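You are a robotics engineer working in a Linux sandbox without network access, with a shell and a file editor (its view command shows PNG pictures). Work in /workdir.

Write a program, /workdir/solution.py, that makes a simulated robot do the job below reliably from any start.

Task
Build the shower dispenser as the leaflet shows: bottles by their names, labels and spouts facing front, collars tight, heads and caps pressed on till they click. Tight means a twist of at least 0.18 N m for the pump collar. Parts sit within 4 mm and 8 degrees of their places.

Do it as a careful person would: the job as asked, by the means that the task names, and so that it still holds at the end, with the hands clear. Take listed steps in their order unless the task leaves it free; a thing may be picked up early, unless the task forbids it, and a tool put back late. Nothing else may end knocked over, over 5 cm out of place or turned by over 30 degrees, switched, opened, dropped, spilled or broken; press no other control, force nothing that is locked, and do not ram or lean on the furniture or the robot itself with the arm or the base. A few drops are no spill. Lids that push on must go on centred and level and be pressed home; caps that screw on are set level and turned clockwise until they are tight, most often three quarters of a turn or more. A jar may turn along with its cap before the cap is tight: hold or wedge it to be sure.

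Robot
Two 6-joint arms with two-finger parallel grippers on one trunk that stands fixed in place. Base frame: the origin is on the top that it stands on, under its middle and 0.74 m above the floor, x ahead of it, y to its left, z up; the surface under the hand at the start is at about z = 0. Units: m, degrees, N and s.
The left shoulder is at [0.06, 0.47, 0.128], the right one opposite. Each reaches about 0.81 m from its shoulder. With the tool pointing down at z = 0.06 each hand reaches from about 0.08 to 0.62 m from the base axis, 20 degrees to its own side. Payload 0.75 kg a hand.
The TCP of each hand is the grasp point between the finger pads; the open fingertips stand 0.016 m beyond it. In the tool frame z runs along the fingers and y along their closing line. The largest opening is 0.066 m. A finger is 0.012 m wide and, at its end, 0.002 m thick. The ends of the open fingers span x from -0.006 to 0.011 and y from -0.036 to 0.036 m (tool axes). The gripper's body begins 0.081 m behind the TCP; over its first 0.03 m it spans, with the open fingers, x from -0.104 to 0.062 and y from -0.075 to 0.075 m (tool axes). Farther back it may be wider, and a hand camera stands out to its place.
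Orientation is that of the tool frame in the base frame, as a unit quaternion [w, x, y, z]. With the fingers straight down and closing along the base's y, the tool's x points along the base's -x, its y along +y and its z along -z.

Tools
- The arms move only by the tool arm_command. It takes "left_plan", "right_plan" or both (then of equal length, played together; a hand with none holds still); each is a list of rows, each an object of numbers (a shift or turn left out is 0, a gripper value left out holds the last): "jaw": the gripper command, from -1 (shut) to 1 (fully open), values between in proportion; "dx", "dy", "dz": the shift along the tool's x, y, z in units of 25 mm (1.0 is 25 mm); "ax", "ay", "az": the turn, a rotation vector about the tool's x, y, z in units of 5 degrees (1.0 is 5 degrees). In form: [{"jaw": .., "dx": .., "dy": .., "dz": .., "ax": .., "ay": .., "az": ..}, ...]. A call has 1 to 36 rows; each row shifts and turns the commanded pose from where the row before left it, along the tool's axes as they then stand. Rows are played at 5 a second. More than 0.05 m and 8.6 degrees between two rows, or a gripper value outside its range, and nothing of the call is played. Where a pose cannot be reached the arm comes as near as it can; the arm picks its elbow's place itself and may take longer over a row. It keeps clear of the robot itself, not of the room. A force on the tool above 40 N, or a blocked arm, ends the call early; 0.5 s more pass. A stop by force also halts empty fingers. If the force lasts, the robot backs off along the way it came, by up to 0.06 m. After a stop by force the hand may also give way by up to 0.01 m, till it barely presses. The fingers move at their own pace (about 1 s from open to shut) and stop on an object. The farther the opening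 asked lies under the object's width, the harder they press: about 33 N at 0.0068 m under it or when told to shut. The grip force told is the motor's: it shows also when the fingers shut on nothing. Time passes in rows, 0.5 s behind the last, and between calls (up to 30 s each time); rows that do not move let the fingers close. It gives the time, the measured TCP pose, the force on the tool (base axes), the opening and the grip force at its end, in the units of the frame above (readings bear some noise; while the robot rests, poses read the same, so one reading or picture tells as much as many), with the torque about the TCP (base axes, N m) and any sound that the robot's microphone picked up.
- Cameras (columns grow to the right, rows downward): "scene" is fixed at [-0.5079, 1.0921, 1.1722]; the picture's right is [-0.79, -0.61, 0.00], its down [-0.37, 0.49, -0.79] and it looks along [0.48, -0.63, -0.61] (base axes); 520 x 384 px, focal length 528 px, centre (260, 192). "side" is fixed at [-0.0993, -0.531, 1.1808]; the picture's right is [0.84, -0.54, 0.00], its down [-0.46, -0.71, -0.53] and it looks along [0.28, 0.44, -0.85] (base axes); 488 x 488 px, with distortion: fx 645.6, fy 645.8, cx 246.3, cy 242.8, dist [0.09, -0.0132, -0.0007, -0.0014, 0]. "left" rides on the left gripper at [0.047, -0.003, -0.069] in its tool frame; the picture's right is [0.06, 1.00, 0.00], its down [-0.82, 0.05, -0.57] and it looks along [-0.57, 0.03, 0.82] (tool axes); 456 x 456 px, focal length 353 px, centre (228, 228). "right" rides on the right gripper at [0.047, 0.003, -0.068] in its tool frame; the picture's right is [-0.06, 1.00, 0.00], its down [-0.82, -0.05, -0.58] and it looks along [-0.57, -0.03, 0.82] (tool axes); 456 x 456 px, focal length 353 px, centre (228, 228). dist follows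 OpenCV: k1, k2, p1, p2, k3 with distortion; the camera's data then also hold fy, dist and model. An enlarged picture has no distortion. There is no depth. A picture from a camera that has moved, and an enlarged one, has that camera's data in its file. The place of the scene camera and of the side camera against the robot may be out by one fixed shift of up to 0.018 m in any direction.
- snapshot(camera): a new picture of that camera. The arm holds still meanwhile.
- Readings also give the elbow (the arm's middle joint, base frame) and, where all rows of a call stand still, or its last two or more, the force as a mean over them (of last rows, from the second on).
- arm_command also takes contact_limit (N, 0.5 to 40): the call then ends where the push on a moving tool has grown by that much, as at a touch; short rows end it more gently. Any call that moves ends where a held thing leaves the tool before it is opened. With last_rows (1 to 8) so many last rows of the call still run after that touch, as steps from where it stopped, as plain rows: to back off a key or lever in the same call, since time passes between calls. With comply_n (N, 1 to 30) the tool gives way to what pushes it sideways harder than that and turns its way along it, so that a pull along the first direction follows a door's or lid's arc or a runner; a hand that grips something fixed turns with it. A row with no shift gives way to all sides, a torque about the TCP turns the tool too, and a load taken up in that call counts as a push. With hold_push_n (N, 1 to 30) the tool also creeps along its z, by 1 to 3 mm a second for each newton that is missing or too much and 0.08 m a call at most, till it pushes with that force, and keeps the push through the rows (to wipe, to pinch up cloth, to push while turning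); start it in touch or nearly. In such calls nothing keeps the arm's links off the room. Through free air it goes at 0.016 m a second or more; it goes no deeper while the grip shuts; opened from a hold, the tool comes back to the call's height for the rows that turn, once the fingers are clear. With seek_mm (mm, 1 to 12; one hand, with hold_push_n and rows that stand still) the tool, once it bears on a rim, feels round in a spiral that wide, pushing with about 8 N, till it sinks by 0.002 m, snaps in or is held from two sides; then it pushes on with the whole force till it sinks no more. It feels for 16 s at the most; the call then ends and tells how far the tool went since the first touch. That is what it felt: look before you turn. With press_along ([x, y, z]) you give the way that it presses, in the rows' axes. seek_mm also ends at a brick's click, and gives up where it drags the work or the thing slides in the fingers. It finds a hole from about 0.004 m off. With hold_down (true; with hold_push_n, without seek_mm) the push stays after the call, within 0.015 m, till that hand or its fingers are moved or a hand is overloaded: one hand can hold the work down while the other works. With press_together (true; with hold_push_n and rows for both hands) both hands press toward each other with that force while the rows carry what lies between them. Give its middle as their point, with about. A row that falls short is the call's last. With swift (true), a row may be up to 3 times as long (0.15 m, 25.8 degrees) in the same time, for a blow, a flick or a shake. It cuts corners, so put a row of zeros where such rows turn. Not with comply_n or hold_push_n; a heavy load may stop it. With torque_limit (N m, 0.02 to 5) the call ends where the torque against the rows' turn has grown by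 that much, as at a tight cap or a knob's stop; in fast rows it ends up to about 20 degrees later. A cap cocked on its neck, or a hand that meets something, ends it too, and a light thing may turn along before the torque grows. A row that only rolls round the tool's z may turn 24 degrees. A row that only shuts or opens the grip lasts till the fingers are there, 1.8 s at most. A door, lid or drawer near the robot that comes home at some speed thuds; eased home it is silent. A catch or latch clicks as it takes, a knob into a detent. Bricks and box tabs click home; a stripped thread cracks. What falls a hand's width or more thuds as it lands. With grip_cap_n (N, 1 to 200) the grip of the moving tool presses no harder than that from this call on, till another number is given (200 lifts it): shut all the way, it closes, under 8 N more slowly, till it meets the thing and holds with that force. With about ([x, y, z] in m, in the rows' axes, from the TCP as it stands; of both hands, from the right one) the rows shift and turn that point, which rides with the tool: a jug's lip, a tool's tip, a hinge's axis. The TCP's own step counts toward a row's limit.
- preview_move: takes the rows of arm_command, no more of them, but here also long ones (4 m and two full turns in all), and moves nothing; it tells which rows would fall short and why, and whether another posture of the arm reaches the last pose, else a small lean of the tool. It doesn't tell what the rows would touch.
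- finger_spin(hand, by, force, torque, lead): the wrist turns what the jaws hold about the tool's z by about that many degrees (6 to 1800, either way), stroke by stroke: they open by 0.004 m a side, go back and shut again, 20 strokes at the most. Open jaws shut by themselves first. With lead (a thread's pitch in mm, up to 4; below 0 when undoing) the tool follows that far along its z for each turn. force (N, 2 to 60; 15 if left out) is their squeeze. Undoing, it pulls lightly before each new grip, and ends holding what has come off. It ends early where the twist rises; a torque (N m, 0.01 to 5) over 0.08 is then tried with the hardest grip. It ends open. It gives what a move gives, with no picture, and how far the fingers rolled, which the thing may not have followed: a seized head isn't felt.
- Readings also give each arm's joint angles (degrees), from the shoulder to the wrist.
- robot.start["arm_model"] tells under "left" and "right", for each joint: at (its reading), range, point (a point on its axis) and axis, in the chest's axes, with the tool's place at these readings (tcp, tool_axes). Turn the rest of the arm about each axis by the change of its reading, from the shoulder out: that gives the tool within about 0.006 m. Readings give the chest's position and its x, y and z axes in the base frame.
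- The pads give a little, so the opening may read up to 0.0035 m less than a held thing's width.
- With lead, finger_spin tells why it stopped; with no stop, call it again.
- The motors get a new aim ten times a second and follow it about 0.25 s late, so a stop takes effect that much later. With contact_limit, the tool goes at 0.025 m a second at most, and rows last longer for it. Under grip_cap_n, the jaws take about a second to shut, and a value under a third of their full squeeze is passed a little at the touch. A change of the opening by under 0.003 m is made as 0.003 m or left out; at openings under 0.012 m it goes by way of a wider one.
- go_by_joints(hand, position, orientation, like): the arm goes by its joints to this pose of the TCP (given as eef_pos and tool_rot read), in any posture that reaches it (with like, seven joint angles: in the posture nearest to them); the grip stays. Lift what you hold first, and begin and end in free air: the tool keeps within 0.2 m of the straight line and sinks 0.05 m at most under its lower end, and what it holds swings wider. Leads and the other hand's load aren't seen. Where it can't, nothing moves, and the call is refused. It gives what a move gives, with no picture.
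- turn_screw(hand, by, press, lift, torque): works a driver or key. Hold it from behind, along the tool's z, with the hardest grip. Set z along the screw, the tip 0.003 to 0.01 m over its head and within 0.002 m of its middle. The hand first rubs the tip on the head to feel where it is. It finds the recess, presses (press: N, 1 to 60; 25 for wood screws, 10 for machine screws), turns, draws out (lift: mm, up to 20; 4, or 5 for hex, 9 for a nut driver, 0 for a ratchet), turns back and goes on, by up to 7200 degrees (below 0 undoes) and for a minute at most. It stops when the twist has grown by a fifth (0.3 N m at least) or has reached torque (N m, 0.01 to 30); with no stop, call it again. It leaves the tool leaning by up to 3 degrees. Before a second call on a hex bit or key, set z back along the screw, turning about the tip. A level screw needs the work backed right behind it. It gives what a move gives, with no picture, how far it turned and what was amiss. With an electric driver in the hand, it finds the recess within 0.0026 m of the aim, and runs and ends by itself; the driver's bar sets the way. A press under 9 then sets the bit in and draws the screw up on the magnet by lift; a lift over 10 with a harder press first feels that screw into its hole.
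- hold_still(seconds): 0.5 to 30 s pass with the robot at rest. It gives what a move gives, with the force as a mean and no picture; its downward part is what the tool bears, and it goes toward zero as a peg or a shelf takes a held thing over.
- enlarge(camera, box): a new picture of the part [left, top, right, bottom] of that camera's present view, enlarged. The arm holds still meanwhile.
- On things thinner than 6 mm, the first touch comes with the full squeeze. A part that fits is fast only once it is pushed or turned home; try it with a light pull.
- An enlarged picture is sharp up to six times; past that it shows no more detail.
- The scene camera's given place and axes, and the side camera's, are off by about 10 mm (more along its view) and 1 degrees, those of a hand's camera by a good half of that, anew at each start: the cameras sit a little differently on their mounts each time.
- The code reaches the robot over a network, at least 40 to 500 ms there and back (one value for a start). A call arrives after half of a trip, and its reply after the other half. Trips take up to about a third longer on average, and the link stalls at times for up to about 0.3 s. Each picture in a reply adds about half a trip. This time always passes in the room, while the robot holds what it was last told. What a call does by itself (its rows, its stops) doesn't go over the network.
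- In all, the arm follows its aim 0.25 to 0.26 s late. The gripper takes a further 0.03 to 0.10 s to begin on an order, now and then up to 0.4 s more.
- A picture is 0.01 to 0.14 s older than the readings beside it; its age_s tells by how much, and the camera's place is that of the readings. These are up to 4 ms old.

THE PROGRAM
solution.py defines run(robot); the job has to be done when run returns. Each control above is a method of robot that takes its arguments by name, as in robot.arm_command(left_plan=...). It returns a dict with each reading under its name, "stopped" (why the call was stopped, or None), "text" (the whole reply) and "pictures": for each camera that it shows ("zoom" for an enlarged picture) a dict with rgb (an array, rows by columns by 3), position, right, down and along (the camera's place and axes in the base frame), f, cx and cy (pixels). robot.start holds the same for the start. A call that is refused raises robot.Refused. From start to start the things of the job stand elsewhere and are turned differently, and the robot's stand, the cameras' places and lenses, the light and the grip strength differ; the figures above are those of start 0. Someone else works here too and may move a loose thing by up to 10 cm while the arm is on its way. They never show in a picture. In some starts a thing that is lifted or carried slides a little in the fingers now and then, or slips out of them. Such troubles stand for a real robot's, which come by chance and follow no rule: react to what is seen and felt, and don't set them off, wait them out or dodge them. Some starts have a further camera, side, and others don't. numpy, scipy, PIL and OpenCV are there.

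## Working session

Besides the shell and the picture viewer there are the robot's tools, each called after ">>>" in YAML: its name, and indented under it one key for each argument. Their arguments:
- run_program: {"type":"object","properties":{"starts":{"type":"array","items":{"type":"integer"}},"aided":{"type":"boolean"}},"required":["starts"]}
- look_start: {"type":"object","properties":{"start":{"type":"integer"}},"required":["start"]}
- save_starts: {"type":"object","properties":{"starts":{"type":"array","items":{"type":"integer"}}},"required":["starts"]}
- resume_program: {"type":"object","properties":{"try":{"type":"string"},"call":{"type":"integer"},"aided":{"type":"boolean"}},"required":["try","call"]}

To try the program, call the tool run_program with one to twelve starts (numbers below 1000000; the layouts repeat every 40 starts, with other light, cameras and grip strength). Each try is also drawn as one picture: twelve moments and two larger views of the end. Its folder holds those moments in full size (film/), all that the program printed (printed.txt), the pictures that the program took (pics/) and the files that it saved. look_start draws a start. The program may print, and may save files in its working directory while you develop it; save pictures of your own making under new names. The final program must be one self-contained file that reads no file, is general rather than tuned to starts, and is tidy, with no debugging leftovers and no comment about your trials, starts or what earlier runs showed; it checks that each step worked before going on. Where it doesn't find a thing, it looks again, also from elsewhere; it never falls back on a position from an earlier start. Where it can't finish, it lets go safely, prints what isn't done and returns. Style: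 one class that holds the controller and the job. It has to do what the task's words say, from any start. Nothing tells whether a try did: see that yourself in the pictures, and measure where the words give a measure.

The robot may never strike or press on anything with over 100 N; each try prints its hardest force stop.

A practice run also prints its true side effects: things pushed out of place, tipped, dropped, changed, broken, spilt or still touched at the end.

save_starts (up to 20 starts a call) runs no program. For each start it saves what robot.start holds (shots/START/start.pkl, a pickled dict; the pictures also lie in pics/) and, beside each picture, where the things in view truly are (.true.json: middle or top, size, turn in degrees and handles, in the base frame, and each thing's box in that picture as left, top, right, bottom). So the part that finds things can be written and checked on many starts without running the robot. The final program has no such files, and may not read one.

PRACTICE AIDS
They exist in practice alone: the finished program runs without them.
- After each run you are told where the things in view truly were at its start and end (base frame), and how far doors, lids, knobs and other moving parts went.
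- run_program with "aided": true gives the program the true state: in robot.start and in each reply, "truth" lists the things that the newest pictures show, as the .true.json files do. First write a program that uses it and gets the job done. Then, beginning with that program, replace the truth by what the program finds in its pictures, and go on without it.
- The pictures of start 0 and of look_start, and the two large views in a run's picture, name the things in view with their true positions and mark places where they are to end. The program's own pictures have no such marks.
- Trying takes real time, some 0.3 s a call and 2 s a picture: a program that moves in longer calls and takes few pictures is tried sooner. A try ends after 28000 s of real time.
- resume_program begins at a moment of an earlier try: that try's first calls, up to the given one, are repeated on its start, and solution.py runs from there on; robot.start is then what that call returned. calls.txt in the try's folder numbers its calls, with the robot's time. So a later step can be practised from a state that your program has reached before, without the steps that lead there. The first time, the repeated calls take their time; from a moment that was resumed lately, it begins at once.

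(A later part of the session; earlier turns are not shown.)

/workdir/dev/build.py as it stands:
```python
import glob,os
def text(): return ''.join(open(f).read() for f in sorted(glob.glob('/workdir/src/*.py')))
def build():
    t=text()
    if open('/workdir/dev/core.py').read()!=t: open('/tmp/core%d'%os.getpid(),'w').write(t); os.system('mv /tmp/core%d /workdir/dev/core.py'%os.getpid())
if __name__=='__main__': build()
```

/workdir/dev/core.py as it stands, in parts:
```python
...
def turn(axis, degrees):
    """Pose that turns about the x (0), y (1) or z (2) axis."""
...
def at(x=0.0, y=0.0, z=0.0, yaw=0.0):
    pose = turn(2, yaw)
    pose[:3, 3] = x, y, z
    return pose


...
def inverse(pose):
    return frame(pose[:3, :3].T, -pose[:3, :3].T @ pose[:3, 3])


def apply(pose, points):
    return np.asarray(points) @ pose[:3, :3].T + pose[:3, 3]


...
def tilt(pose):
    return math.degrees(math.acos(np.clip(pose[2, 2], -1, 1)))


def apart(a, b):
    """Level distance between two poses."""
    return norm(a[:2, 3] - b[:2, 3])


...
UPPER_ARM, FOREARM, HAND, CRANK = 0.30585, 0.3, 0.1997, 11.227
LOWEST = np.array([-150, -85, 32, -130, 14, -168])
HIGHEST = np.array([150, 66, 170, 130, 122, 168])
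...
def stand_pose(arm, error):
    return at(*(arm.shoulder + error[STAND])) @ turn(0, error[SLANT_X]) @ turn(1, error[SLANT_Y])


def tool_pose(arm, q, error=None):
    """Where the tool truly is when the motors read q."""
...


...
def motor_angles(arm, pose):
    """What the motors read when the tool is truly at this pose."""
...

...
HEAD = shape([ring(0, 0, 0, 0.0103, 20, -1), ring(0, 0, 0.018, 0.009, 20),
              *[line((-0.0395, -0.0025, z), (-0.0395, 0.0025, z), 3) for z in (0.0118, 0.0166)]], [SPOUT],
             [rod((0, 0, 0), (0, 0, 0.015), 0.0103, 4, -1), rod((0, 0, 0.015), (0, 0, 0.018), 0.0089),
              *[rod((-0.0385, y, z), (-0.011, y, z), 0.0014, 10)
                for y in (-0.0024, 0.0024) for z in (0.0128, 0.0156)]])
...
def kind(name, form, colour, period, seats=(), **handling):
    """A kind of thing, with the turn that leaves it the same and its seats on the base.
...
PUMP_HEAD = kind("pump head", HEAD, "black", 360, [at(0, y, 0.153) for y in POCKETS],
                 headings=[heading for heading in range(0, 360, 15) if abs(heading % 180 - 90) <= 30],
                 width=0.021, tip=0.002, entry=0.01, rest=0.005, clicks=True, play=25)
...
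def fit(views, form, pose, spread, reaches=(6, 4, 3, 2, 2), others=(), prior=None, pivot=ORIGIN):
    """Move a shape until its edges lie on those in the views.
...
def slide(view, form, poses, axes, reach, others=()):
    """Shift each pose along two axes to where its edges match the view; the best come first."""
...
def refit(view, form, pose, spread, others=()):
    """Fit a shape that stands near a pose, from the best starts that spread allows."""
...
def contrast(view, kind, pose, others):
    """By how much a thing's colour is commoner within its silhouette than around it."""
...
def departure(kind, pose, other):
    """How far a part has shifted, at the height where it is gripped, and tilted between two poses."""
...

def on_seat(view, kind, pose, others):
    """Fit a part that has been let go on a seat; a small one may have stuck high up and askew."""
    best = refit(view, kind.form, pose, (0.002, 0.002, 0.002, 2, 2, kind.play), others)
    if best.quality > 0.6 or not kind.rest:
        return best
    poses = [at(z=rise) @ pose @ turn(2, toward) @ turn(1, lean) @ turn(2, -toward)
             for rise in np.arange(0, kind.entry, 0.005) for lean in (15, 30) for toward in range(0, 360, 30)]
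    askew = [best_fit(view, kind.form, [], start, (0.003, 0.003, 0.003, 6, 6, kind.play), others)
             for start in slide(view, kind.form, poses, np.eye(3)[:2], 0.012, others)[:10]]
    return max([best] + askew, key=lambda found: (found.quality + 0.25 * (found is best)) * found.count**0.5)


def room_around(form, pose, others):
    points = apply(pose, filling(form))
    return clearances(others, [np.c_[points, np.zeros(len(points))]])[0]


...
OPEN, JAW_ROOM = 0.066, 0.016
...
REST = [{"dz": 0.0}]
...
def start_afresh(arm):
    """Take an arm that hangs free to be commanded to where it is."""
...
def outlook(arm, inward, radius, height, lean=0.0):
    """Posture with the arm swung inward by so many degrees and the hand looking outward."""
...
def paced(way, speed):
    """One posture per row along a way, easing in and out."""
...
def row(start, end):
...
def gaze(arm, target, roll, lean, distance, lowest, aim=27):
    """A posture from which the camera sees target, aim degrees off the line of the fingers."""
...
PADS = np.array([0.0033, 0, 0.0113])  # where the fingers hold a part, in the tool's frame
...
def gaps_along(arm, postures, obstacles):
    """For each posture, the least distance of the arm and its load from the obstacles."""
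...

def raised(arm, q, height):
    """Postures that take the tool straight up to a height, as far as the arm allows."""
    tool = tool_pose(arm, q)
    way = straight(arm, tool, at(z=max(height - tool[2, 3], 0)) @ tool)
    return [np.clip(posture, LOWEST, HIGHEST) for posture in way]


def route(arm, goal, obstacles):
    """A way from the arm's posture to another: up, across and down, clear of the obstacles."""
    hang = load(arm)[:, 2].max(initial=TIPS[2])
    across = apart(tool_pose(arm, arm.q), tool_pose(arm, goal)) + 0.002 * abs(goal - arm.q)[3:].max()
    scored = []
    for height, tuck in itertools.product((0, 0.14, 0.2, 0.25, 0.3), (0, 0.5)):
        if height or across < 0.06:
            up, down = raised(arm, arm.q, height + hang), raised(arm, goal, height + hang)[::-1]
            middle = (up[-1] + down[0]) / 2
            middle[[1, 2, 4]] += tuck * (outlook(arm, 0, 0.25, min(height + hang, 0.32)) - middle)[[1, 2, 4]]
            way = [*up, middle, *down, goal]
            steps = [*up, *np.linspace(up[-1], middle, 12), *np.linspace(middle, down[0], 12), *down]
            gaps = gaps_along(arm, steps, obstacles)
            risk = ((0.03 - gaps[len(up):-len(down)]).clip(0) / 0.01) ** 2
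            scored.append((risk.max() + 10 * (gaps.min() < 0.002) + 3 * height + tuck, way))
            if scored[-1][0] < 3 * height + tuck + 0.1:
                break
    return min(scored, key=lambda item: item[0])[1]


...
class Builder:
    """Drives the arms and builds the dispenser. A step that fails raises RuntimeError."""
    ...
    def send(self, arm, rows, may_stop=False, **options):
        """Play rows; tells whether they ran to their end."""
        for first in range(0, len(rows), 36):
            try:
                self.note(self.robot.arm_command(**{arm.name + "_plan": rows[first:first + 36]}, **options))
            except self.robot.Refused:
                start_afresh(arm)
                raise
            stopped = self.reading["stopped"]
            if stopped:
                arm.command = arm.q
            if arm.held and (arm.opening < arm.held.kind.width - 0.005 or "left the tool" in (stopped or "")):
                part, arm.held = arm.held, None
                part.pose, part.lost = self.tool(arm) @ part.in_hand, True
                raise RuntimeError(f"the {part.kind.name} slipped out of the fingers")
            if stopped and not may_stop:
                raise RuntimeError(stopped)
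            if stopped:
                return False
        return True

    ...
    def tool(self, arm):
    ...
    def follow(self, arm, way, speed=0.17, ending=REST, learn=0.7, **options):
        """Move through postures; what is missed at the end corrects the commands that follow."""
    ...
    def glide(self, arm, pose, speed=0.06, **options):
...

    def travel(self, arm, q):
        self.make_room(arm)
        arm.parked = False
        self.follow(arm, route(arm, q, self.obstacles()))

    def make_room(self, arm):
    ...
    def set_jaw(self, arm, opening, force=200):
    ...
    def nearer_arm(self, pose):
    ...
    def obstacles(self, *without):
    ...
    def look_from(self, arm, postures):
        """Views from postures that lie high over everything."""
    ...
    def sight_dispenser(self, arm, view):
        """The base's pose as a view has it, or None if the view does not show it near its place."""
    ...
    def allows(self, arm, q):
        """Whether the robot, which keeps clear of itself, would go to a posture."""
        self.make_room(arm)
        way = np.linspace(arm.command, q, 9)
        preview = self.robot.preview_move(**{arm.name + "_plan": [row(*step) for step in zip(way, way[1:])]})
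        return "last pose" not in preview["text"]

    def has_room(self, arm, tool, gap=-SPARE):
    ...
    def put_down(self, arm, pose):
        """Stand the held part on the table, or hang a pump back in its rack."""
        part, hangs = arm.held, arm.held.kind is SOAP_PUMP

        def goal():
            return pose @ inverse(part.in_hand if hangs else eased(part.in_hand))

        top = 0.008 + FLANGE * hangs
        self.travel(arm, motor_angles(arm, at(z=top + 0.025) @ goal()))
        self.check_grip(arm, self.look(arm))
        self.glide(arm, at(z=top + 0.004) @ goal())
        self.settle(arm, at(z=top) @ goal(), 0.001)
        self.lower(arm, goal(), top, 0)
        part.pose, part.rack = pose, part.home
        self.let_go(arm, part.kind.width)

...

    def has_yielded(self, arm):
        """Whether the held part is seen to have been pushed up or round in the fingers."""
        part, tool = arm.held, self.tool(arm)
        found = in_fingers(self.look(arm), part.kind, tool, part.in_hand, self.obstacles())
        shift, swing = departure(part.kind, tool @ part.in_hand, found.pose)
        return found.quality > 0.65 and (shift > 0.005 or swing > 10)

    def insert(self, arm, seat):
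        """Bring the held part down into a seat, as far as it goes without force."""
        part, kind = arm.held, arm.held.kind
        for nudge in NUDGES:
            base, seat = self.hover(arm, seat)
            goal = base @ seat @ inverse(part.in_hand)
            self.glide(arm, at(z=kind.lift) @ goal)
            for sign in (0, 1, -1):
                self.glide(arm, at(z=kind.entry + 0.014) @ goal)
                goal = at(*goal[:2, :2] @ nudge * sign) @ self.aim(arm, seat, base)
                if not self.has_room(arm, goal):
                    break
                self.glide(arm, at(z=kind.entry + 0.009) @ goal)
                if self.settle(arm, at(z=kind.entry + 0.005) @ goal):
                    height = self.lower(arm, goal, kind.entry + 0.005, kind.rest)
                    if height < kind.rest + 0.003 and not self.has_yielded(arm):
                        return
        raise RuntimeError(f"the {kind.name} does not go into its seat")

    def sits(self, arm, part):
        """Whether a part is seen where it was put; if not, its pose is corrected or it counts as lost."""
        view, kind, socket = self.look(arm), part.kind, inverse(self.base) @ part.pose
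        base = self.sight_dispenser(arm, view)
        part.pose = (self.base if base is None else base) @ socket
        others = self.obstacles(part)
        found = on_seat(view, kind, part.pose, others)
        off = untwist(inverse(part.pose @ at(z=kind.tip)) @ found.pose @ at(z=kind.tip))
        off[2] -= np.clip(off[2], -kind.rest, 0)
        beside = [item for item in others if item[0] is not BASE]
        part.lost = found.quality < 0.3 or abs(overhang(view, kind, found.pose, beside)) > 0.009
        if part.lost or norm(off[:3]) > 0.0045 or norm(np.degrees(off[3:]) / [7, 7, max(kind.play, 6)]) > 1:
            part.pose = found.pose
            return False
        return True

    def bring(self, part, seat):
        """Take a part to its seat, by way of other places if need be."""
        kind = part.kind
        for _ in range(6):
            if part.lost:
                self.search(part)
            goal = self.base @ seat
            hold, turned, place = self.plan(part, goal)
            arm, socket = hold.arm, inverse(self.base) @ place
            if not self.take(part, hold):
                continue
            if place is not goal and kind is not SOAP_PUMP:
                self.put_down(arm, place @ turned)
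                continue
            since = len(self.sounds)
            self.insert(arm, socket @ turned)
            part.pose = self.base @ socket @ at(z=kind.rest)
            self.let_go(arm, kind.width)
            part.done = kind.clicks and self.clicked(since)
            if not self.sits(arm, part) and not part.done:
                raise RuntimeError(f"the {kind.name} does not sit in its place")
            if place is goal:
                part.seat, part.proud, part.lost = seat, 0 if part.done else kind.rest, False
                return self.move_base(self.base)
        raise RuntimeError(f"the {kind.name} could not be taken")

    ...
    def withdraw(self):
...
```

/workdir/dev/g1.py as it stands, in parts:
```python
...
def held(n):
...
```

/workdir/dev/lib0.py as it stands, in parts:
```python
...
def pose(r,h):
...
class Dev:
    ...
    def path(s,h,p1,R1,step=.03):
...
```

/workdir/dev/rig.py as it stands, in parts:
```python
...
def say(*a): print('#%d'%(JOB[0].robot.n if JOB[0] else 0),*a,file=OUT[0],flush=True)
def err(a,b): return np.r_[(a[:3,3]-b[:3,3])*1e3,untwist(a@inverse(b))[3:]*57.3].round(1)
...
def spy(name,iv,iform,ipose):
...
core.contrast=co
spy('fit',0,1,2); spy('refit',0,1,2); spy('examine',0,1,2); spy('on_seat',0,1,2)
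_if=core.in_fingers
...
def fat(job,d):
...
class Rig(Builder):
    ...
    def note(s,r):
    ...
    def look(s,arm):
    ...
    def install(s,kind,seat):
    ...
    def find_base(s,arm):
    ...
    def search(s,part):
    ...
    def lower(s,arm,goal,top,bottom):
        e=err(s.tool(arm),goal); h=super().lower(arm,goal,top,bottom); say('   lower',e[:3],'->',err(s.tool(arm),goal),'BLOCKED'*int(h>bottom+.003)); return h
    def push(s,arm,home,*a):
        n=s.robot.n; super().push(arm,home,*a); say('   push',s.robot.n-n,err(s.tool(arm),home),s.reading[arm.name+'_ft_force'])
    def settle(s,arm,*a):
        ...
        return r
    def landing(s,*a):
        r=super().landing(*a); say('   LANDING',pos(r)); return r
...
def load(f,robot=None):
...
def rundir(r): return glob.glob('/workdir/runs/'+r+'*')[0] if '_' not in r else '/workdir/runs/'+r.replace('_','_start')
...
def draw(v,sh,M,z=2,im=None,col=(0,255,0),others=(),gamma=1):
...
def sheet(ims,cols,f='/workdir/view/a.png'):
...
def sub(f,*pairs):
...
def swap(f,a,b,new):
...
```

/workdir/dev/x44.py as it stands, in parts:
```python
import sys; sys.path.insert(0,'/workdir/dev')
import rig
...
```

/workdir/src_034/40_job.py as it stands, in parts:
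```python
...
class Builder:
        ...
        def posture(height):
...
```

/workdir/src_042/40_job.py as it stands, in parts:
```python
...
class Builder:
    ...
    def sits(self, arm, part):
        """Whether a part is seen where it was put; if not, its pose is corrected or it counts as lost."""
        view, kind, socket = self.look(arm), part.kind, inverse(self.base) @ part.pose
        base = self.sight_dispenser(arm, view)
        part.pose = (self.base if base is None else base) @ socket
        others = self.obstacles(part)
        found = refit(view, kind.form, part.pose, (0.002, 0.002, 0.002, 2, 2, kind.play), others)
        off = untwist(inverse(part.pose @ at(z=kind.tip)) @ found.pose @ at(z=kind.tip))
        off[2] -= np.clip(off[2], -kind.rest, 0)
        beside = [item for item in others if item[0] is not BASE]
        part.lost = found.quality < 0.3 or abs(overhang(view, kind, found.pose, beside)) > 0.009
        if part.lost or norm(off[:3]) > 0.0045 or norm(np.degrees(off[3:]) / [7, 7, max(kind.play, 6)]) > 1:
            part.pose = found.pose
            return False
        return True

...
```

```bash
cd /workdir && cat > /tmp/e7.py <<'E'
import sys; sys.path.insert(0,'/workdir/dev')
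from rig import *
swap('32','def on_seat(','def room_around(','''def perched(views, kind, pose, others):
    """Fit a small part that is on its seat, or has stuck there at any height and tilt."""
    def fitted(start):
        return fit(views, kind.form, start, (0.004,) * 3 + (8,) * 3, (10, 7, 5, 4, 3, 3), others)

    upright = max((fitted(pose @ turn(2, yaw)) for yaw in range(-kind.play, kind.play + 1, 5)),
                  key=lambda found: found.quality)
    middle = at(z=kind.form.bounds[1, 2] / 2)
    poses = [at(z=rise) @ pose @ middle @ turn(2, toward) @ turn(1, lean) @ turn(2, -toward) @ inverse(middle)
             for rise in np.arange(-0.008, kind.entry - kind.rest, 0.006)
             for lean in range(12, 61, 12) for toward in range(0, 360, 30)]
    askew = [fitted(start) for view in views if upright.quality < 0.75
             for start in slide(view, kind.form, poses, np.eye(3)[:2], 0.012, others)[:10]]
    return max([upright] + askew, key=lambda found: found.quality + 0.05 * (found is upright))


''')
sub('40','''        found = on_seat(view, kind, part.pose, others)
''','''        found = refit(view, kind.form, part.pose, (0.002, 0.002, 0.002, 2, 2, kind.play), others)
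''')
f='/workdir/dev/rig.py'; s=open(f).read(); s=s.replace("spy('on_seat',0,1,2)","spy('perched',0,1,2)"); open(f,'w').write(s)
E
python3 /tmp/e7.py; cd dev; cat > k1.py <<'E'
from rig import *
run=rundir('043_44'); j=load(run+'/1083.ck'); D={d['n']:d for d in pickle.load(open(run+'/shots.pkl','rb'))}; kind=PUMP_HEAD; ims=[]
for ns in ((1151,1153),(1142,1151,1153),(1182,1185),(1211,)):
    V=[fat(j,D[n]) for n in ns]; Builder.sight_dispenser(j,V[0].arm,V[0]); P=j.base@kind.seats[2]@at(z=kind.rest); t=time.time()
    r=perched(V,kind,P,j.obstacles()); print(ns,err(r.pose,P),'tilt %.0f q%.2f'%(tilt(r.pose),r.quality),r.count,'%.0fs'%(time.time()-t)); ims.append(draw(V[-1],HEAD,r.pose,1,gamma=.6))
sheet(ims,4)
E
python3 k1.py
```

```text
(1151, 1153) [  0.6   0.5   4.5  27.4 -46.5  -4.1] tilt 54 q0.81 141 6s
(1142, 1151, 1153) [  0.5   1.1   4.4  27.4 -46.4  -4.1] tilt 54 q0.71 212 10s
(1182, 1185) [  0.7   0.9   4.3  -7.9 -13.6   0.8] tilt 16 q0.81 132 6s
(1211,) [  0.8  -1.1   1.1 -31.3 -13.2   1.3] tilt 34 q0.82 71 3s
```

```bash
cd /workdir && cat > /tmp/e8.py <<'E'
import sys; sys.path.insert(0,'/workdir/dev')
from rig import *
sub('40','''    def sits(self, arm, part):''','''    def study(self, part):
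        """Fit a small part from several sides, and tell whether it stands upright on its seat."""
        arm = self.nearer_arm(part.pose)
        views = self.look_from(arm, [gaze(arm, part.pose[:3, 3], roll, 0, 0.17, 0.24) for roll in (-70, 0, 70)])
        found = perched(views, part.kind, part.pose, self.obstacles(part))
        shift, lean = departure(part.kind, part.pose, found.pose)
        part.pose, part.lost = found.pose, found.quality < 0.5
        return not part.lost and shift < 0.006 and lean < 8

    def sits(self, arm, part):''',
'''        if part.lost or norm(off[:3]) > 0.0045 or norm(np.degrees(off[3:]) / [7, 7, max(kind.play, 6)]) > 1:
            part.pose = found.pose
            return False
        return True
''','''        amiss = part.lost or norm(off[:3]) > 0.0045 or norm(np.degrees(off[3:]) / [7, 7, max(kind.play, 6)]) > 1
        if kind.rest and (amiss or not plainly_at(found, part.pose)):
            return self.study(part)
        if amiss:
            part.pose = found.pose
        return not amiss
''',
'''    def has_yielded(self''','''    def wiggle(self, arm, goal, bottom):
        """Rub the held part round on what holds it up, till it sinks; tells how high the tool ends."""
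        height = self.tool(arm)[2, 3] - goal[2, 3]
        pressing = at(z=height - 0.005) @ goal
        for step, radius in enumerate(np.linspace(0.001, 0.002, 8)):
            if height > bottom + 0.002:
                self.glide(arm, at(*turn(2, 100 * step)[:2, 0] * radius) @ pressing, learn=0)
                height = self.tool(arm)[2, 3] - goal[2, 3]
        return height

    def has_yielded(self''',
'''                    if height < kind.rest + 0.003 and not''','''                    if kind.clicks:
                        height = self.wiggle(arm, goal, kind.rest)
                    if height < kind.rest + 0.003 and not''')
swap('40','''        kind = part.kind
        self.set_jaw(arm, OPEN)
        for searched in''','    def push(','''        kind = part.kind
        self.set_jaw(arm, OPEN)
        for studied in (False, True):
            self.travel(arm, viewpoint(arm, part))
            view = self.look(arm)
            self.sight_dispenser(arm, view)
            others = self.obstacles(part)
            found = refit(view, kind.form, part.pose, (0.002, 0.002, 0.002, 1.5, 1.5, kind.play), others)
            if studied or plainly_at(found, part.pose) and contrast(view, kind, found.pose, others) > 0.3:
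                break
            self.find_base(arm)
            if not self.study(part):
                part.seat, part.done = None, False
                raise RuntimeError(f"the {kind.name} is no longer on its seat")
        part.pose = found.pose

''')
sub('32','def perched(','''def plainly_at(found, pose):
    return found.quality > 0.58 and apart(found.pose, pose) < 0.0035


def perched(''')
E
python3 /tmp/e8.py; python3 - <<'E'
import glob,re,collections,numpy as np
D=collections.defaultdict(list)
for f in glob.glob('/workdir/runs/038*/log.txt')+glob.glob('/workdir/runs/04[23]*/log.txt'):
    if 'start44' in f: continue
    for l in open(f):
        if 'INSTALL' in l: k=l.split()[-3]
        m=re.search(r'(sits|revisit) (refit|on_seat) \[(.*)\]',l)
        if m and k in('cap','collar','head'): D[k,m[1]].append(np.hypot(*map(float,m[3].split()[:2])))
for k in sorted(D): print(k,len(D[k]),np.sort(D[k])[-8:].round(1),np.median(D[k]).round(1))
E
cat > solution.py <<'E'
import sys; sys.path.insert(0,'/workdir/dev')
import rig
from rig import *
def then(j):
    arm=j.arms[0]; j.withdraw(); R=j.robot
    def go(rows,t):
        r=R.arm_command(left_plan=rows); say('EXP',t,r['left_eef_pos'],r['left_joint angles'],r['stopped']); return r
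    j.travel(arm,outlook(arm,15,.45,.28)); go(REST,'rest')
    rows=[{'dx':-1.6}]*6+[{'dy':1}]*2; say('PRE',R.preview_move(left_plan=rows)); say('PRE2',R.preview_move(left_plan=[{'dx':-10},{'dx':10}])); say('PRE3',R.preview_move(left_plan=[{'dx':1}]))
    r=go(rows,'out'); say({k:v for k,v in r.items() if k[:4] not in('left','righ','pict','trut')}); go(REST,'rest'); go([{'dx':1}],'back'); go([{'dx':1}],'back'); go([{'dx':1}],'back'); j.note(go([{'dx':1}],'back')); start_afresh(arm)
def run(robot): rig.run(robot,('043_44',1083),then)
E
```

```text
('cap', 'revisit') 52 [0.6 0.6 0.7 0.7 0.9 0.9 1.4 1.8] 0.4
('cap', 'sits') 62 [1.1 1.1 1.2 1.2 1.4 1.6 1.6 1.7] 0.6
('collar', 'revisit') 84 [1.  1.  1.  1.  1.1 1.1 1.2 1.3] 0.6
('collar', 'sits') 84 [0.9 0.9 1.  1.1 1.1 1.1 1.2 1.3] 0.5
('head', 'revisit') 146 [1.6 1.7 1.7 1.8 1.8 1.9 1.9 2. ] 0.7
('head', 'sits') 73 [1.  1.1 1.2 1.2 1.2 1.4 1.4 1.5] 0.6
```

>>> resume_program:
  try: "043_start44"
  call: 1083
  aided: true

```text
start 44: the program ran to its end; ended at 1970 s after 16 calls; force stops 0; side effects: none; picture: runs/045_start44/film.png
truly, at the start (base frame, m): lock bar middle [0.261, 0.38, 0.004], turned -92.0 degrees; drip grid middle [0.005, 0.242, 0.007], turned -161.0 degrees; shampoo dispenser bottle middle [0.347, 0.355, 0.056], turned -101.0 degrees; soap pump middle [0.421, -0.157, 0.074], turned -117.0 degrees; conditioner dispenser bottle middle [0.349, 0.451, 0.056], turned -115.0 degrees; soap pump middle [0.398, -0.202, 0.074], turned -117.0 degrees; shower gel dispenser bottle middle [0.349, 0.17, 0.056], turned -32.0 degrees; soap pump middle [0.375, -0.246, 0.074], turned -117.0 degrees; pump collar middle [0.334, -0.062, 0.008], turned -26.0 degrees; pump head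 middle [0.091, 0.034, 0.009], turned 28.0 degrees; pump collar middle [0.265, -0.152, 0.008], turned -108.0 degrees; pump head middle [0.186, -0.147, 0.009], turned -148.0 degrees; pump collar middle [0.275, -0.228, 0.008], turned -83.0 degrees; pump head middle [0.058, -0.143, 0.009], turned -63.0 degrees; lock cap middle [0.087, 0.116, 0.008], turned -57.0 degrees; lock cap middle [0.139, -0.078, 0.008], turned 60.0 degrees
truly, at the end (base frame, m): lock bar middle [0.247, 0.102, 0.115], turned -91.0 degrees; drip grid middle [0.192, 0.103, 0.029], turned -91.0 degrees; shampoo dispenser bottle middle [0.249, 0.174, 0.078], turned -92.0 degrees; soap pump middle [0.25, 0.173, 0.1], turned -76.0 degrees; conditioner dispenser bottle middle [0.249, 0.102, 0.078], turned -90.0 degrees; shower gel dispenser bottle middle [0.247, 0.03, 0.078], turned -93.0 degrees; soap pump middle [0.247, 0.03, 0.1], turned -77.0 degrees; pump collar middle [0.249, 0.174, 0.131], turned -62.0 degrees; pump head middle [0.235, 0.174, 0.162], turned -92.0 degrees; pump collar middle [0.249, 0.102, 0.131], turned 91.0 degrees; pump head middle [0.234, 0.102, 0.162], turned -90.0 degrees; pump collar middle [0.247, 0.03, 0.131], turned -48.0 degrees; pump head middle [0.058, -0.143, 0.009], turned -63.0 degrees; lock cap middle [0.249, 0.215, 0.127], turned 79.0 degrees; lock cap middle [0.247, -0.011, 0.127], turned 14.0 degrees; pump stand middle [0.398, -0.202, 0.054], turned -117.0 degrees
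DONE
15 seen, worst 288.8 mm 28 deg; BAD(1) pump head 289mm 28deg
```

```bash
cd /workdir && cut -c1-1100 runs/045_start44/log.txt
```

```text
#1087 EXP rest [0.4952, 0.3535, 0.2782] [15.0, 21.7, 0.0, 50.2, 0.0, 108.3, -0.3] None
#1088 PRE {'stopped': None, 'text': 'left hand would fall short: row 2, 3, 4, 5, 6 (row 2: joint 5 at its end (1 is at the shoulder); short by 0.037 m and 0.0 degrees; no clear posture reaches the last pose from here)', 'left hand would fall short': 'row 2, 3, 4, 5, 6 (row 2: joint 5 at its end (1 is at the shoulder); short by 0.037 m and 0.0 degrees; no clear posture reaches the last pose from here)', 'truth': [{'name': 'lock bar', 'centre': [0.247, 0.102, 0.115], 'size': [0.248, 0.04, 0.008], 'yaw': -91.0, 'tilt': 0, 'foot_top_z': [0.111, 0.119]}, {'name': 'drip grid', 'centre': [0.192, 0.103, 0.029], 'size': [0.19, 0.026, 0.014], 'yaw': -91.0, 'tilt': 0, 'foot_top_z': [0.022, 0.036]}, {'name': 'shampoo dispenser bottle', 'centre': [0.249, 0.174, 0.078], 'size': [0.046, 0.046, 0.112], 'yaw': -92.0, 'tilt': 0, 'foot_top_z': [0.022, 0.134]}, {'name': 'soap pump', 'centre': [0.25, 0.173, 0.1], 'size': [0.023, 0.023, 0.126], 'yaw': -76.0, 'tilt': 0, 'foot_top_z': [0.037, 0.163]}, {'name': 'conditioner dispenser bottle', 'centre': [0.249, 0.102, 0.078], 'size': [0.046, 0.046, 0.112], 'y
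#1089 PRE2 {'stopped': None, 'text': 'left hand would fall short: row 1, 2 (row 1: joint 5 at its end (1 is at the shoulder); short by 0.207 m and 0.0 degrees; another posture of the arm reaches the last pose)', 'left hand would fall short': 'row 1, 2 (row 1: joint 5 at its end (1 is at the shoulder); short by 0.207 m and 0.0 degrees; another posture of the arm reaches the last pose)', 'truth': [{'name': 'lock bar', 'centre': [0.247, 0.102, 0.115], 'size': [0.248, 0.04, 0.008], 'yaw': -91.0, 'tilt': 0, 'foot_top_z': [0.111, 0.119]}, {'name': 'drip grid', 'centre': [0.192, 0.103, 0.029], 'size': [0.19, 0.026, 0.014], 'yaw': -91.0, 'tilt': 0, 'foot_top_z': [0.022, 0.036]}, {'name': 'shampoo dispenser bottle', 'centre': [0.249, 0.174, 0.078], 'size': [0.046, 0.046, 0.112], 'yaw': -92.0, 'tilt': 0, 'foot_top_z': [0.022, 0.134]}, {'name': 'soap pump', 'centre': [0.25, 0.173, 0.1], 'size': [0.023, 0.023, 0.126], 'yaw': -76.0, 'tilt': 0, 'foot_top_z': [0.037, 0.163]}, {'name': 'conditioner dispenser bottle', 'centre': [0.249, 0.102, 0.078], 'size': [0.046, 0.046, 0.112], 'yaw': -90.0, 'tilt
#1090 PRE3 {'stopped': None, 'text': 'every row is in reach', 'every row is in reach': '', 'truth': [{'name': 'lock bar', 'centre': [0.247, 0.102, 0.115], 'size': [0.248, 0.04, 0.008], 'yaw': -91.0, 'tilt': 0, 'foot_top_z': [0.111, 0.119]}, {'name': 'drip grid', 'centre': [0.192, 0.103, 0.029], 'size': [0.19, 0.026, 0.014], 'yaw': -91.0, 'tilt': 0, 'foot_top_z': [0.022, 0.036]}, {'name': 'shampoo dispenser bottle', 'centre': [0.249, 0.174, 0.078], 'size': [0.046, 0.046, 0.112], 'yaw': -92.0, 'tilt': 0, 'foot_top_z': [0.022, 0.134]}, {'name': 'soap pump', 'centre': [0.25, 0.173, 0.1], 'size': [0.023, 0.023, 0.126], 'yaw': -76.0, 'tilt': 0, 'foot_top_z': [0.037, 0.163]}, {'name': 'conditioner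 dispenser bottle', 'centre': [0.249, 0.102, 0.078], 'size': [0.046, 0.046, 0.112], 'yaw': -90.0, 'tilt': 0, 'foot_top_z': [0.022, 0.134]}, {'name': 'shower gel dispenser bottle', 'centre': [0.247, 0.03, 0.078], 'size': [0.046, 0.046, 0.112], 'yaw': -93.0, 'tilt': 0, 'foot_top_z': [0.022, 0.134]}, {'name': 'soap pump', 'centre': [0.247, 0.03, 0.1], 'size': [0.023, 0.023, 0.126], 'yaw': -77.0, 'tilt
#1091   SHORT left hand out of reach, approached as far as the arm can: row 2 (row 2: joint 5 at its end (1 is at the shoulder); short by 0.037 m and 0.0 degrees)
#1091 EXP out [0.5373, 0.3424, 0.2781] [15.0, 42.6, 0.0, 13.1, 0.0, 124.6, -0.3] None
#1091 {'stopped': None, 'text': "time: 1962.5\nleft_eef_pos: [0.5373, 0.3424, 0.2781]\nleft_tool_rot: [-0.002, 0.133, 0.991, 0.0]\nleft_ft_force: [-3.2, 1.7, 0.1]\nleft_ft_torque: [-0.11, -0.22, -0.04]\nleft_gripper_width: 0.0659\nleft_gripper_force: 0.0\nleft_joint angles: [15.0, 42.6, 0.0, 13.1, 0.0, 124.6, -0.3]\nleft_elbow: [0.2982, 0.4061, 0.3089]\nleft hand out of reach, approached as far as the arm can: row 2 (row 2: joint 5 at its end (1 is at the shoulder); short by 0.037 m and 0.0 degrees)\nright_eef_pos: [0.2534, -0.4189, 0.2772]\nright_tool_rot: [-0.004, -0.13, 0.992, -0.001]\nright_ft_force: [-0.2, 0.0, -0.6]\nright_ft_torque: [0.0, -0.01, 0.03]\nright_gripper_width: 0.0659\nright_gripper_force: 0.1\nright_joint angles: [14.9, -28.8, 0.0, 107.8, 0.0, 101.6, -0.1]\nright_elbow: [-0.0288, -0.494, 0.4201]\nleft joints allow a turn about the tool's z of: [170.0, -170.0]\nchest position: [0.0001, -0.0, 0.1281]\nchest axes: [[1.0, 0.0, 0.0], [0.0, 1.0, 0.0], [0.0, 0.0, 1.0]]", 'time': 1962.5, 'chest position': [0.0001, -0.0, 0.1281], 'chest axes': [[1.0, 0.0, 0.0], [0.0, 1.0, 
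#1092 EXP rest [0.5374, 0.3424, 0.2781] [15.0, 42.6, 0.0, 13.0, 0.0, 124.6, -0.3] None
#1093 EXP back [0.5186, 0.3474, 0.2653] [15.0, 29.8, 0.0, 39.6, 0.0, 112.6, -0.3] None
#1094 EXP back [0.4948, 0.3535, 0.2658] [15.0, 22.1, 0.0, 52.1, -0.1, 107.6, -0.2] None
#1095 EXP back [0.47, 0.3599, 0.2674] [15.1, 15.6, 0.0, 61.7, -0.1, 104.4, -0.2] None
#1096 EXP back [0.4451, 0.3661, 0.2693] [15.1, 9.8, 0.0, 69.6, -0.1, 102.2, -0.2] None
#1098 DONE
#1099 VERDICT 15 seen, worst 288.8 mm 28 deg; BAD(1) pump head 289mm 28deg
#1099 real 9 cpu 0
```

```bash
cd /workdir && cat > /tmp/e9.py <<'E'
import sys; sys.path.insert(0,'/workdir/dev')
from rig import *
sub('32','apart(found.pose, pose) < 0.0035','apart(found.pose, pose) < 0.003')
swap('37','def raised(','def route(','''def raised(arm, q, height):
    """Postures that take the tool up to a height: straight, but drawn in where the arm is too short."""
    tool, way = tool_pose(arm, q), []
    rise = max(height - tool[2, 3], 0)
    wrist = apply(tool, (0, 0, -HAND)) - stand_pose(arm, arm.error)[:3, 3]
    span = max(norm(wrist), UPPER_ARM + FOREARM - 0.016)
    for z in np.linspace(0, rise, 2 + int(rise / 0.02))[1:]:
        spare = math.sqrt(max(span**2 - (wrist[2] + z) ** 2, 0)) / norm(wrist[:2]) - 1
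        way.append(motor_angles(arm, at(*wrist[:2] * min(spare, 0), z) @ tool).clip(LOWEST, HIGHEST))
    return way


''')
sub('37','def route(arm','def routes(arm','"""A way from the arm\'s posture to another: up, across and down, clear of the obstacles."""','"""Ways from the arm\'s posture to another (up, across and down), the clearest and lowest first."""',
'''            if scored[-1][0] < 3 * height + tuck + 0.1:
                break
    return min(scored, key=lambda item: item[0])[1]
''','''    scored.sort(key=lambda item: item[0])
    return [way for cost, way in scored if cost < scored[0][0] + 4]
''')
sub('40','''            if stopped:
                arm.command = arm.q
            if arm.held''','''            if stopped:
                arm.command = arm.q
            elif "out of reach" in self.reading["text"]:
                start_afresh(arm)
                stopped = f"the {arm.name} arm fell short of its way"
            if arm.held''',
'''    def travel(self, arm, q):
        self.make_room(arm)
        arm.parked = False
        self.follow(arm, route(arm, q, self.obstacles()))
''','''    def preview(self, arm, postures):
        """What the robot, which keeps clear of itself, says of a way through postures."""
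        way = [arm.command, *postures[::-1 - len(postures) // 36][::-1]]
        return self.robot.preview_move(**{arm.name + "_plan": [row(*step) for step in zip(way, way[1:])]})["text"]

    def cross(self, arm, q):
        """Go to a posture by the best way that the robot can follow."""
        ways = routes(arm, q, self.obstacles())
        allowed = (way for way in ways if "short" not in self.preview(arm, paced([arm.q, *way], 0.1)))
        self.follow(arm, next(allowed, ways[0]))

    def travel(self, arm, q):
        self.make_room(arm)
        arm.parked = False
        self.cross(arm, q)
''','''            self.follow(arm, route(arm, q, self.obstacles()))
''','''            self.cross(arm, q)
''',
'''        """Whether the robot, which keeps clear of itself, would go to a posture."""
        self.make_room(arm)
        way = np.linspace(arm.command, q, 9)
        preview = self.robot.preview_move(**{arm.name + "_plan": [row(*step) for step in zip(way, way[1:])]})
        return "last pose" not in preview["text"]
''','''        """Whether the robot would go to a posture."""
        self.make_room(arm)
        return "last pose" not in self.preview(arm, np.linspace(arm.command, q, 9)[1:])
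''')
f='/workdir/dev/rig.py'; s=open(f).read(); s=s.replace("    def landing(s,*a):","""    def preview(s,arm,P):
        t=super().preview(arm,P)
        if 'short' in t and len(P)!=8: say('   WAY REFUSED',len(P),t[:150])
        return t
    def study(s,part):
        r=super().study(part); say('   STUDY',r); return r
    def wiggle(s,arm,goal,b):
        n=s.robot.n; h=super().wiggle(arm,goal,b)
        if s.robot.n>n: say('   WIGGLE',s.robot.n-n,err(s.tool(arm),goal))
        return h
    def landing(s,*a):"""); open(f,'w').write(s)
E
python3 /tmp/e9.py; cd dev; python3 lint.py; cat > r1.py <<'E'
from rig import *
j=load(rundir('043_58')+'/1017.ck'); arm=j.arms[0]; arm.q=np.array([-91,55,37,2,88,102.]); arm.opening=.02; t=time.time()
W=routes(arm,np.array([-64,8,82,1,88,116.]),j.obstacles()); print(len(W),time.time()-t)
for q in paced([arm.q,*W[0]],.17)[::2]: print(q.round().astype(int),tool_pose(arm,q)[:3,3].round(3),'%.0f'%(180-tilt(tool_pose(arm,q))),gaps_along(arm,[q],j.fixtures).round(3))
E
python3 r1.py
```

```text
unused globals []
unknown attrs [] unused methods []
unused locals spot {'score'}
unused locals tool {'self'}
lines 2006 long []
6 0.1277763843536377
[-91  53  37   2  90 102] [ 0.06  -0.103  0.058] 1 [0.023]
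[-91  47  37   2  96 102] [ 0.06  -0.086  0.121] 1 [0.018]
[-91  41  37   2 102 102] [ 0.06  -0.061  0.181] 1 [0.009]
[-91  35  37   2 108 102] [ 0.06  -0.03   0.237] 1 [0.011]
[-91  28  37   2 115 102] [0.06  0.006 0.291] 1 [0.029]
[-87  23  40   2 117 104] [0.091 0.033 0.317] 0 [0.072]
[-79  19  46   2 114 108] [0.15  0.052 0.318] 0 [0.131]
[-70  15  53   1 111 113] [0.206 0.081 0.318] 1 [0.188]
[-64  11  63   1 104 116] [0.242 0.107 0.299] 2 [1.]
[-64   8  79   1  91 116] [0.242 0.107 0.235] 2 [1.]
```

```bash
cd /workdir && cat > /tmp/e10.py <<'E'
import sys; sys.path.insert(0,'/workdir/dev')
from rig import *
sub('40','''        self.settle(arm, at(z=top) @ goal(), 0.001)
        self.lower(arm, goal(), top, 0)
''','''        if not self.settle(arm, at(z=top) @ goal(), 0.001) or self.lower(arm, goal(), top, 0) > 0.007:
            self.fixtures.append((part.kind.form, pose))
            raise RuntimeError(f"something is in the way of the {part.kind.name}")
''')
E
python3 /tmp/e10.py; cat > solution.py <<'E'
import sys; sys.path.insert(0,'/workdir/dev')
import rig
from rig import *
def then(j):
    arm=j.arms[0]; j.travel(arm,np.array([-91,54,37,2,88,102.])); j.travel(arm,np.array([-64,8,82,1,88,116.])); say('EXP mast ok')
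    aim=j.aim
    def bad(arm,seat,base):
        aim(arm,seat,base); p=arm.held; p.in_hand=at(*PADS)@at(-.004)@turn(1,-17)@at(*-PADS)@p.in_hand; del j.aim
        def hy(arm): del j.has_yielded; del j.wiggle; return False
        j.has_yielded=hy; j.wiggle=lambda *a:0
        return base@seat@inverse(p.in_hand)
    j.aim=bad; Builder.install(j,PUMP_HEAD,PUMP_HEAD.seats[2])
def run(robot): rig.run(robot,('043_44',1083),then)
E
```

```text
(no output)
```

>>> resume_program:
  try: "043_start44"
  call: 1083
  aided: true

```text
start 44: the program ran to its end; ended at 2364 s after 286 calls; force stops 0; side effects: none; picture: runs/046_start44/film.png
truly, at the start (base frame, m): lock bar middle [0.261, 0.38, 0.004], turned -92.0 degrees; drip grid middle [0.005, 0.242, 0.007], turned -161.0 degrees; shampoo dispenser bottle middle [0.347, 0.355, 0.056], turned -101.0 degrees; soap pump middle [0.421, -0.157, 0.074], turned -117.0 degrees; conditioner dispenser bottle middle [0.349, 0.451, 0.056], turned -115.0 degrees; soap pump middle [0.398, -0.202, 0.074], turned -117.0 degrees; shower gel dispenser bottle middle [0.349, 0.17, 0.056], turned -32.0 degrees; soap pump middle [0.375, -0.246, 0.074], turned -117.0 degrees; pump collar middle [0.334, -0.062, 0.008], turned -26.0 degrees; pump head middle [0.091, 0.034, 0.009], turned 28.0 degrees; pump collar middle [0.265, -0.152, 0.008], turned -108.0 degrees; pump head middle [0.186, -0.147, 0.009], turned -148.0 degrees; pump collar middle [0.275, -0.228, 0.008], turned -83.0 degrees; pump head middle [0.058, -0.143, 0.009], turned -63.0 degrees; lock cap middle [0.087, 0.116, 0.008], turned -57.0 degrees; lock cap middle [0.139, -0.078, 0.008], turned 60.0 degrees
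truly, at the end (base frame, m): lock bar middle [0.247, 0.102, 0.115], turned -91.0 degrees; drip grid middle [0.192, 0.103, 0.029], turned -91.0 degrees; shampoo dispenser bottle middle [0.249, 0.174, 0.078], turned -92.0 degrees; conditioner dispenser bottle middle [0.249, 0.102, 0.078], turned -90.0 degrees; shower gel dispenser bottle middle [0.248, 0.03, 0.078], turned -93.0 degrees; soap pump middle [0.247, 0.03, 0.1], turned -77.0 degrees; pump collar middle [0.249, 0.174, 0.131], turned -62.0 degrees; pump head middle [0.235, 0.174, 0.162], turned -92.0 degrees; pump collar middle [0.249, 0.102, 0.131], turned 91.0 degrees; pump head middle [0.234, 0.102, 0.162], turned -90.0 degrees; pump collar middle [0.248, 0.03, 0.131], turned -48.0 degrees; pump head middle [0.055, -0.001, 0.008], turned 52.0 degrees; lock cap middle [0.249, 0.215, 0.127], turned 79.0 degrees; lock cap middle [0.247, -0.011, 0.127], turned 14.0 degrees; pump stand middle [0.398, -0.202, 0.054], turned -117.0 degrees; leaflet middle [0.535, 0.19, 0.133], turned -80.0 degrees
Trying again: the pump head does not sit in its place
Trying again: no arm can bring the pump head to its place
Trying again: no arm can bring the pump head to its place
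Trying again: no arm can bring the pump head to its place
FAILED no arm can bring the pump head to its place
14 seen, worst 236.1 mm 143 deg; BAD(1) pump head 236mm 143deg
```

```bash
cd /workdir && grep -v sight_disp runs/046_start44/log.txt | sed 's/  */ /g' | cut -c1-200 | head -60
```

```text
#1088 EXP mast ok
#1093 plan right 120 -10 0.24 [ 93 6 128 -11 39 -133] 
#1098 still_there examine [ 0.1 0.1 -0.1 0. 0. 0.3] q0.93 n69 c0.91
#1100 still_there examine [-0.1 0.1 0. 0.1 -0. 0.1] q0.89 n69 c0.87
#1105 take refit [-0.1 0.1 0.2 0.1 -0.1 0.8] q0.93 n31 
#1110 grip [-0.3 0. 0.3 -0. 0.2 -0. ] q0.90 w0.0198 
#1114 grip [ 0.1 -0. 0.2 0. -0.1 -0. ] q0.92 w0.0198 
#1114 aim refit [-0.2 -0.1 0. -0. -0. -0. ] q0.79 n23 
#1121 lower [-0.1 -0.1 15.1] -> [ 0.5 2.1 9.9 0.9 -0.4 -0. ] BLOCKED
#1124 HEARD thud arm_command
#1126 sits refit [-0.6 -5.7 -0.8 0.3 0.1 -0.3] q0.50 n62 
#1136 study perched [ 7.2 9.1 2.9 -7.2 -64.6 3.4] q0.40 n177 
#1136 STUDY False
#1136 TROUBLE the pump head does not sit in its place
#1138 SEARCH pump head
#1186 found (0.060 0.010 -0.000 y70 t0)
#1230 TROUBLE no arm can bring the pump head to its place
#1276 TROUBLE no arm can bring the pump head to its place
#1322 TROUBLE no arm can bring the pump head to its place
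#1368 TROUBLE no arm can bring the pump head to its place
#1368 FAILED no arm can bring the pump head to its place
#1369 VERDICT 14 seen, worst 236.1 mm 143 deg; BAD(1) pump head 236mm 143deg
#1369 real 382 cpu 61
```

```bash
cd /workdir && cat > solution.py <<'E'
import sys; sys.path.insert(0,'/workdir/dev')
import rig
from rig import *
def then(j):
    def hy(arm):
        del j.has_yielded; P=j.tool(arm)@arm.held.in_hand; j.glide(arm,at(z=.005)@j.tool(arm)); C=P@at(z=.005); T=P@inverse(arm.held.in_hand)
        j.settle(arm,at(z=.0042)@C@turn(1,-18)@inverse(C)@T); return False
    j.has_yielded=hy
    def se(p): raise Exception('lost')
    j.search=se; Builder.install(j,PUMP_HEAD,PUMP_HEAD.seats[2])
def run(robot): rig.run(robot,('043_44',1083),then)
E
```

```text
(no output)
```

>>> resume_program:
  try: "043_start44"
  call: 1083
  aided: true

```text
start 44: the program crashed; ended at 2052 s after 57 calls; force stops 0; side effects: none; picture: runs/047_start44/film.png
truly, at the start (base frame, m): lock bar middle [0.261, 0.38, 0.004], turned -92.0 degrees; drip grid middle [0.005, 0.242, 0.007], turned -161.0 degrees; shampoo dispenser bottle middle [0.347, 0.355, 0.056], turned -101.0 degrees; soap pump middle [0.421, -0.157, 0.074], turned -117.0 degrees; conditioner dispenser bottle middle [0.349, 0.451, 0.056], turned -115.0 degrees; soap pump middle [0.398, -0.202, 0.074], turned -117.0 degrees; shower gel dispenser bottle middle [0.349, 0.17, 0.056], turned -32.0 degrees; soap pump middle [0.375, -0.246, 0.074], turned -117.0 degrees; pump collar middle [0.334, -0.062, 0.008], turned -26.0 degrees; pump head middle [0.091, 0.034, 0.009], turned 28.0 degrees; pump collar middle [0.265, -0.152, 0.008], turned -108.0 degrees; pump head middle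 [0.186, -0.147, 0.009], turned -148.0 degrees; pump collar middle [0.275, -0.228, 0.008], turned -83.0 degrees; pump head middle [0.058, -0.143, 0.009], turned -63.0 degrees; lock cap middle [0.087, 0.116, 0.008], turned -57.0 degrees; lock cap middle [0.139, -0.078, 0.008], turned 60.0 degrees
truly, at the end (base frame, m): lock bar middle [0.248, 0.102, 0.115], turned -90.0 degrees; drip grid middle [0.193, 0.103, 0.029], turned -90.0 degrees; shampoo dispenser bottle middle [0.249, 0.174, 0.078], turned -92.0 degrees; conditioner dispenser bottle middle [0.249, 0.102, 0.078], turned -90.0 degrees; soap pump middle [0.249, 0.102, 0.1], turned -83.0 degrees; shower gel dispenser bottle middle [0.248, 0.031, 0.078], turned -91.0 degrees; soap pump middle [0.248, 0.031, 0.1], turned -74.0 degrees; pump collar middle [0.249, 0.174, 0.131], turned -62.0 degrees; pump head middle [0.235, 0.174, 0.162], turned -92.0 degrees; pump collar middle [0.249, 0.102, 0.131], turned 91.0 degrees; pump head middle [0.234, 0.102, 0.162], turned -90.0 degrees; pump collar middle [0.248, 0.031, 0.131], turned -45.0 degrees; pump head middle [0.063, 0.016, 0.008], turned 43.0 degrees; lock cap middle [0.249, 0.215, 0.127], turned 79.0 degrees; lock cap middle [0.247, -0.011, 0.127], turned 14.0 degrees; dispenser base middle [0.228, 0.102, 0.065], turned -91.0 degrees
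Trying again: the pump head does not sit in its place
CRASH
15 seen, worst 230.1 mm 133 deg; BAD(1) pump head 230mm 133deg
Traceback (most recent call last):
  File "solution.py", line 11, in run
    def run(robot): rig.run(robot,('043_44',1083),then)
                    ~~~~~~~^^^^^^^^^^^^^^^^^^^^^^^^^^^^
  File "/workdir/dev/rig.py", line 151, in run
    finally: j.robot.snapshot(camera='scene'); say('VERDICT',verdict(j.robot.truth)); print(verdict(j.robot.truth)); j.dump(); say('real %.0f cpu %.0f'%(time.time()-t0,time.process_time()))
                                                                                                                     ~~~~~~^^
  File "/workdir/dev/rig.py", line 124, in dump
    def dump(s): pickle.dump(LOG,open('log.pkl','wb')); pickle.dump(s.shots,open('shots.pkl','wb')); s.save('end')
                                                                                                     ~~~~~~^^^^^^^
  File "/workdir/dev/rig.py", line 123, in save
    d['reading']={k:v for k,v in s.reading.items() if k!='pictures'}; pickle.dump(d,open(name+'.ck','wb'))
                                                                      ~~~~~~~~~~~^^^^^^^^^^^^^^^^^^^^^^^^^
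AttributeError: Can't get local object 'then.<locals>.se'
```

```bash
cd /workdir && grep -v sight_disp runs/047_start44/log.txt | sed 's/  */ /g' | cut -c1-200 | sed -n 8,60p
```

```text
#1117 lower [-0.5 -0.2 15.1] -> [ 0.6 1.1 5.2 0.5 -0.2 -0.1] 
#1124 HEARD thud arm_command
#1127 sits refit [-5.8 -1.3 0.5 0.7 -1.7 4.1] q0.45 n65 
#1137 study perched [ 7.4 9.3 3.5 -5.8 -65.8 -0.2] q0.40 n177 
#1137 STUDY False
#1137 TROUBLE the pump head does not sit in its place
#1139 CRASH Traceback (most recent call last):
 File "/workdir/dev/rig.py", line 148, in run
 try: (then or Rig.build)(j); j.withdraw(); say('DONE'); print('DONE')
 ~~~~~~~~~~~~~~~~~~~^^^
 File "solution.py", line 10, in then
 j.search=se; Builder.install(j,PUMP_HEAD,PUMP_HEAD.seats[2])
 ~~~~~~~~~~~~~~~^^^^^^^^^^^^^^^^^^^^^^^^^^^^^^^^
 File "/workdir/dev/core.py", line 1959, in install
 self.attempt(self.fix, part, seat)
 ~~~~~~~~~~~~^^^^^^^^^^^^^^^^^^^^^^
 File "/workdir/dev/rig.py", line 116, in attempt
 return super().attempt(f,*a)
 ~~~~~~~~~~~~~~~^^^^^^
 File "/workdir/dev/core.py", line 1938, in attempt
 return step(*arguments)
 File "/workdir/dev/rig.py", line 114, in f
 try: return step(*a)
 ~~~~^^^^
 File "/workdir/dev/core.py", line 1946, in fix
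 self.bring(part, seat)
 ~~~~~~~~~~^^^^^^^^^^^^
 File "/workdir/dev/core.py", line 1755, in bring
 self.search(part)
 ~~~~~~~~~~~^^^^^^
 File "solution.py", line 9, in se
 def se(p): raise Exception('lost')
 ^^^^^^^^^^^^^^^^^^^^^^^
Exception: lost

#1140 VERDICT 15 seen, worst 230.1 mm 133 deg; BAD(1) pump head 230mm 133deg
```

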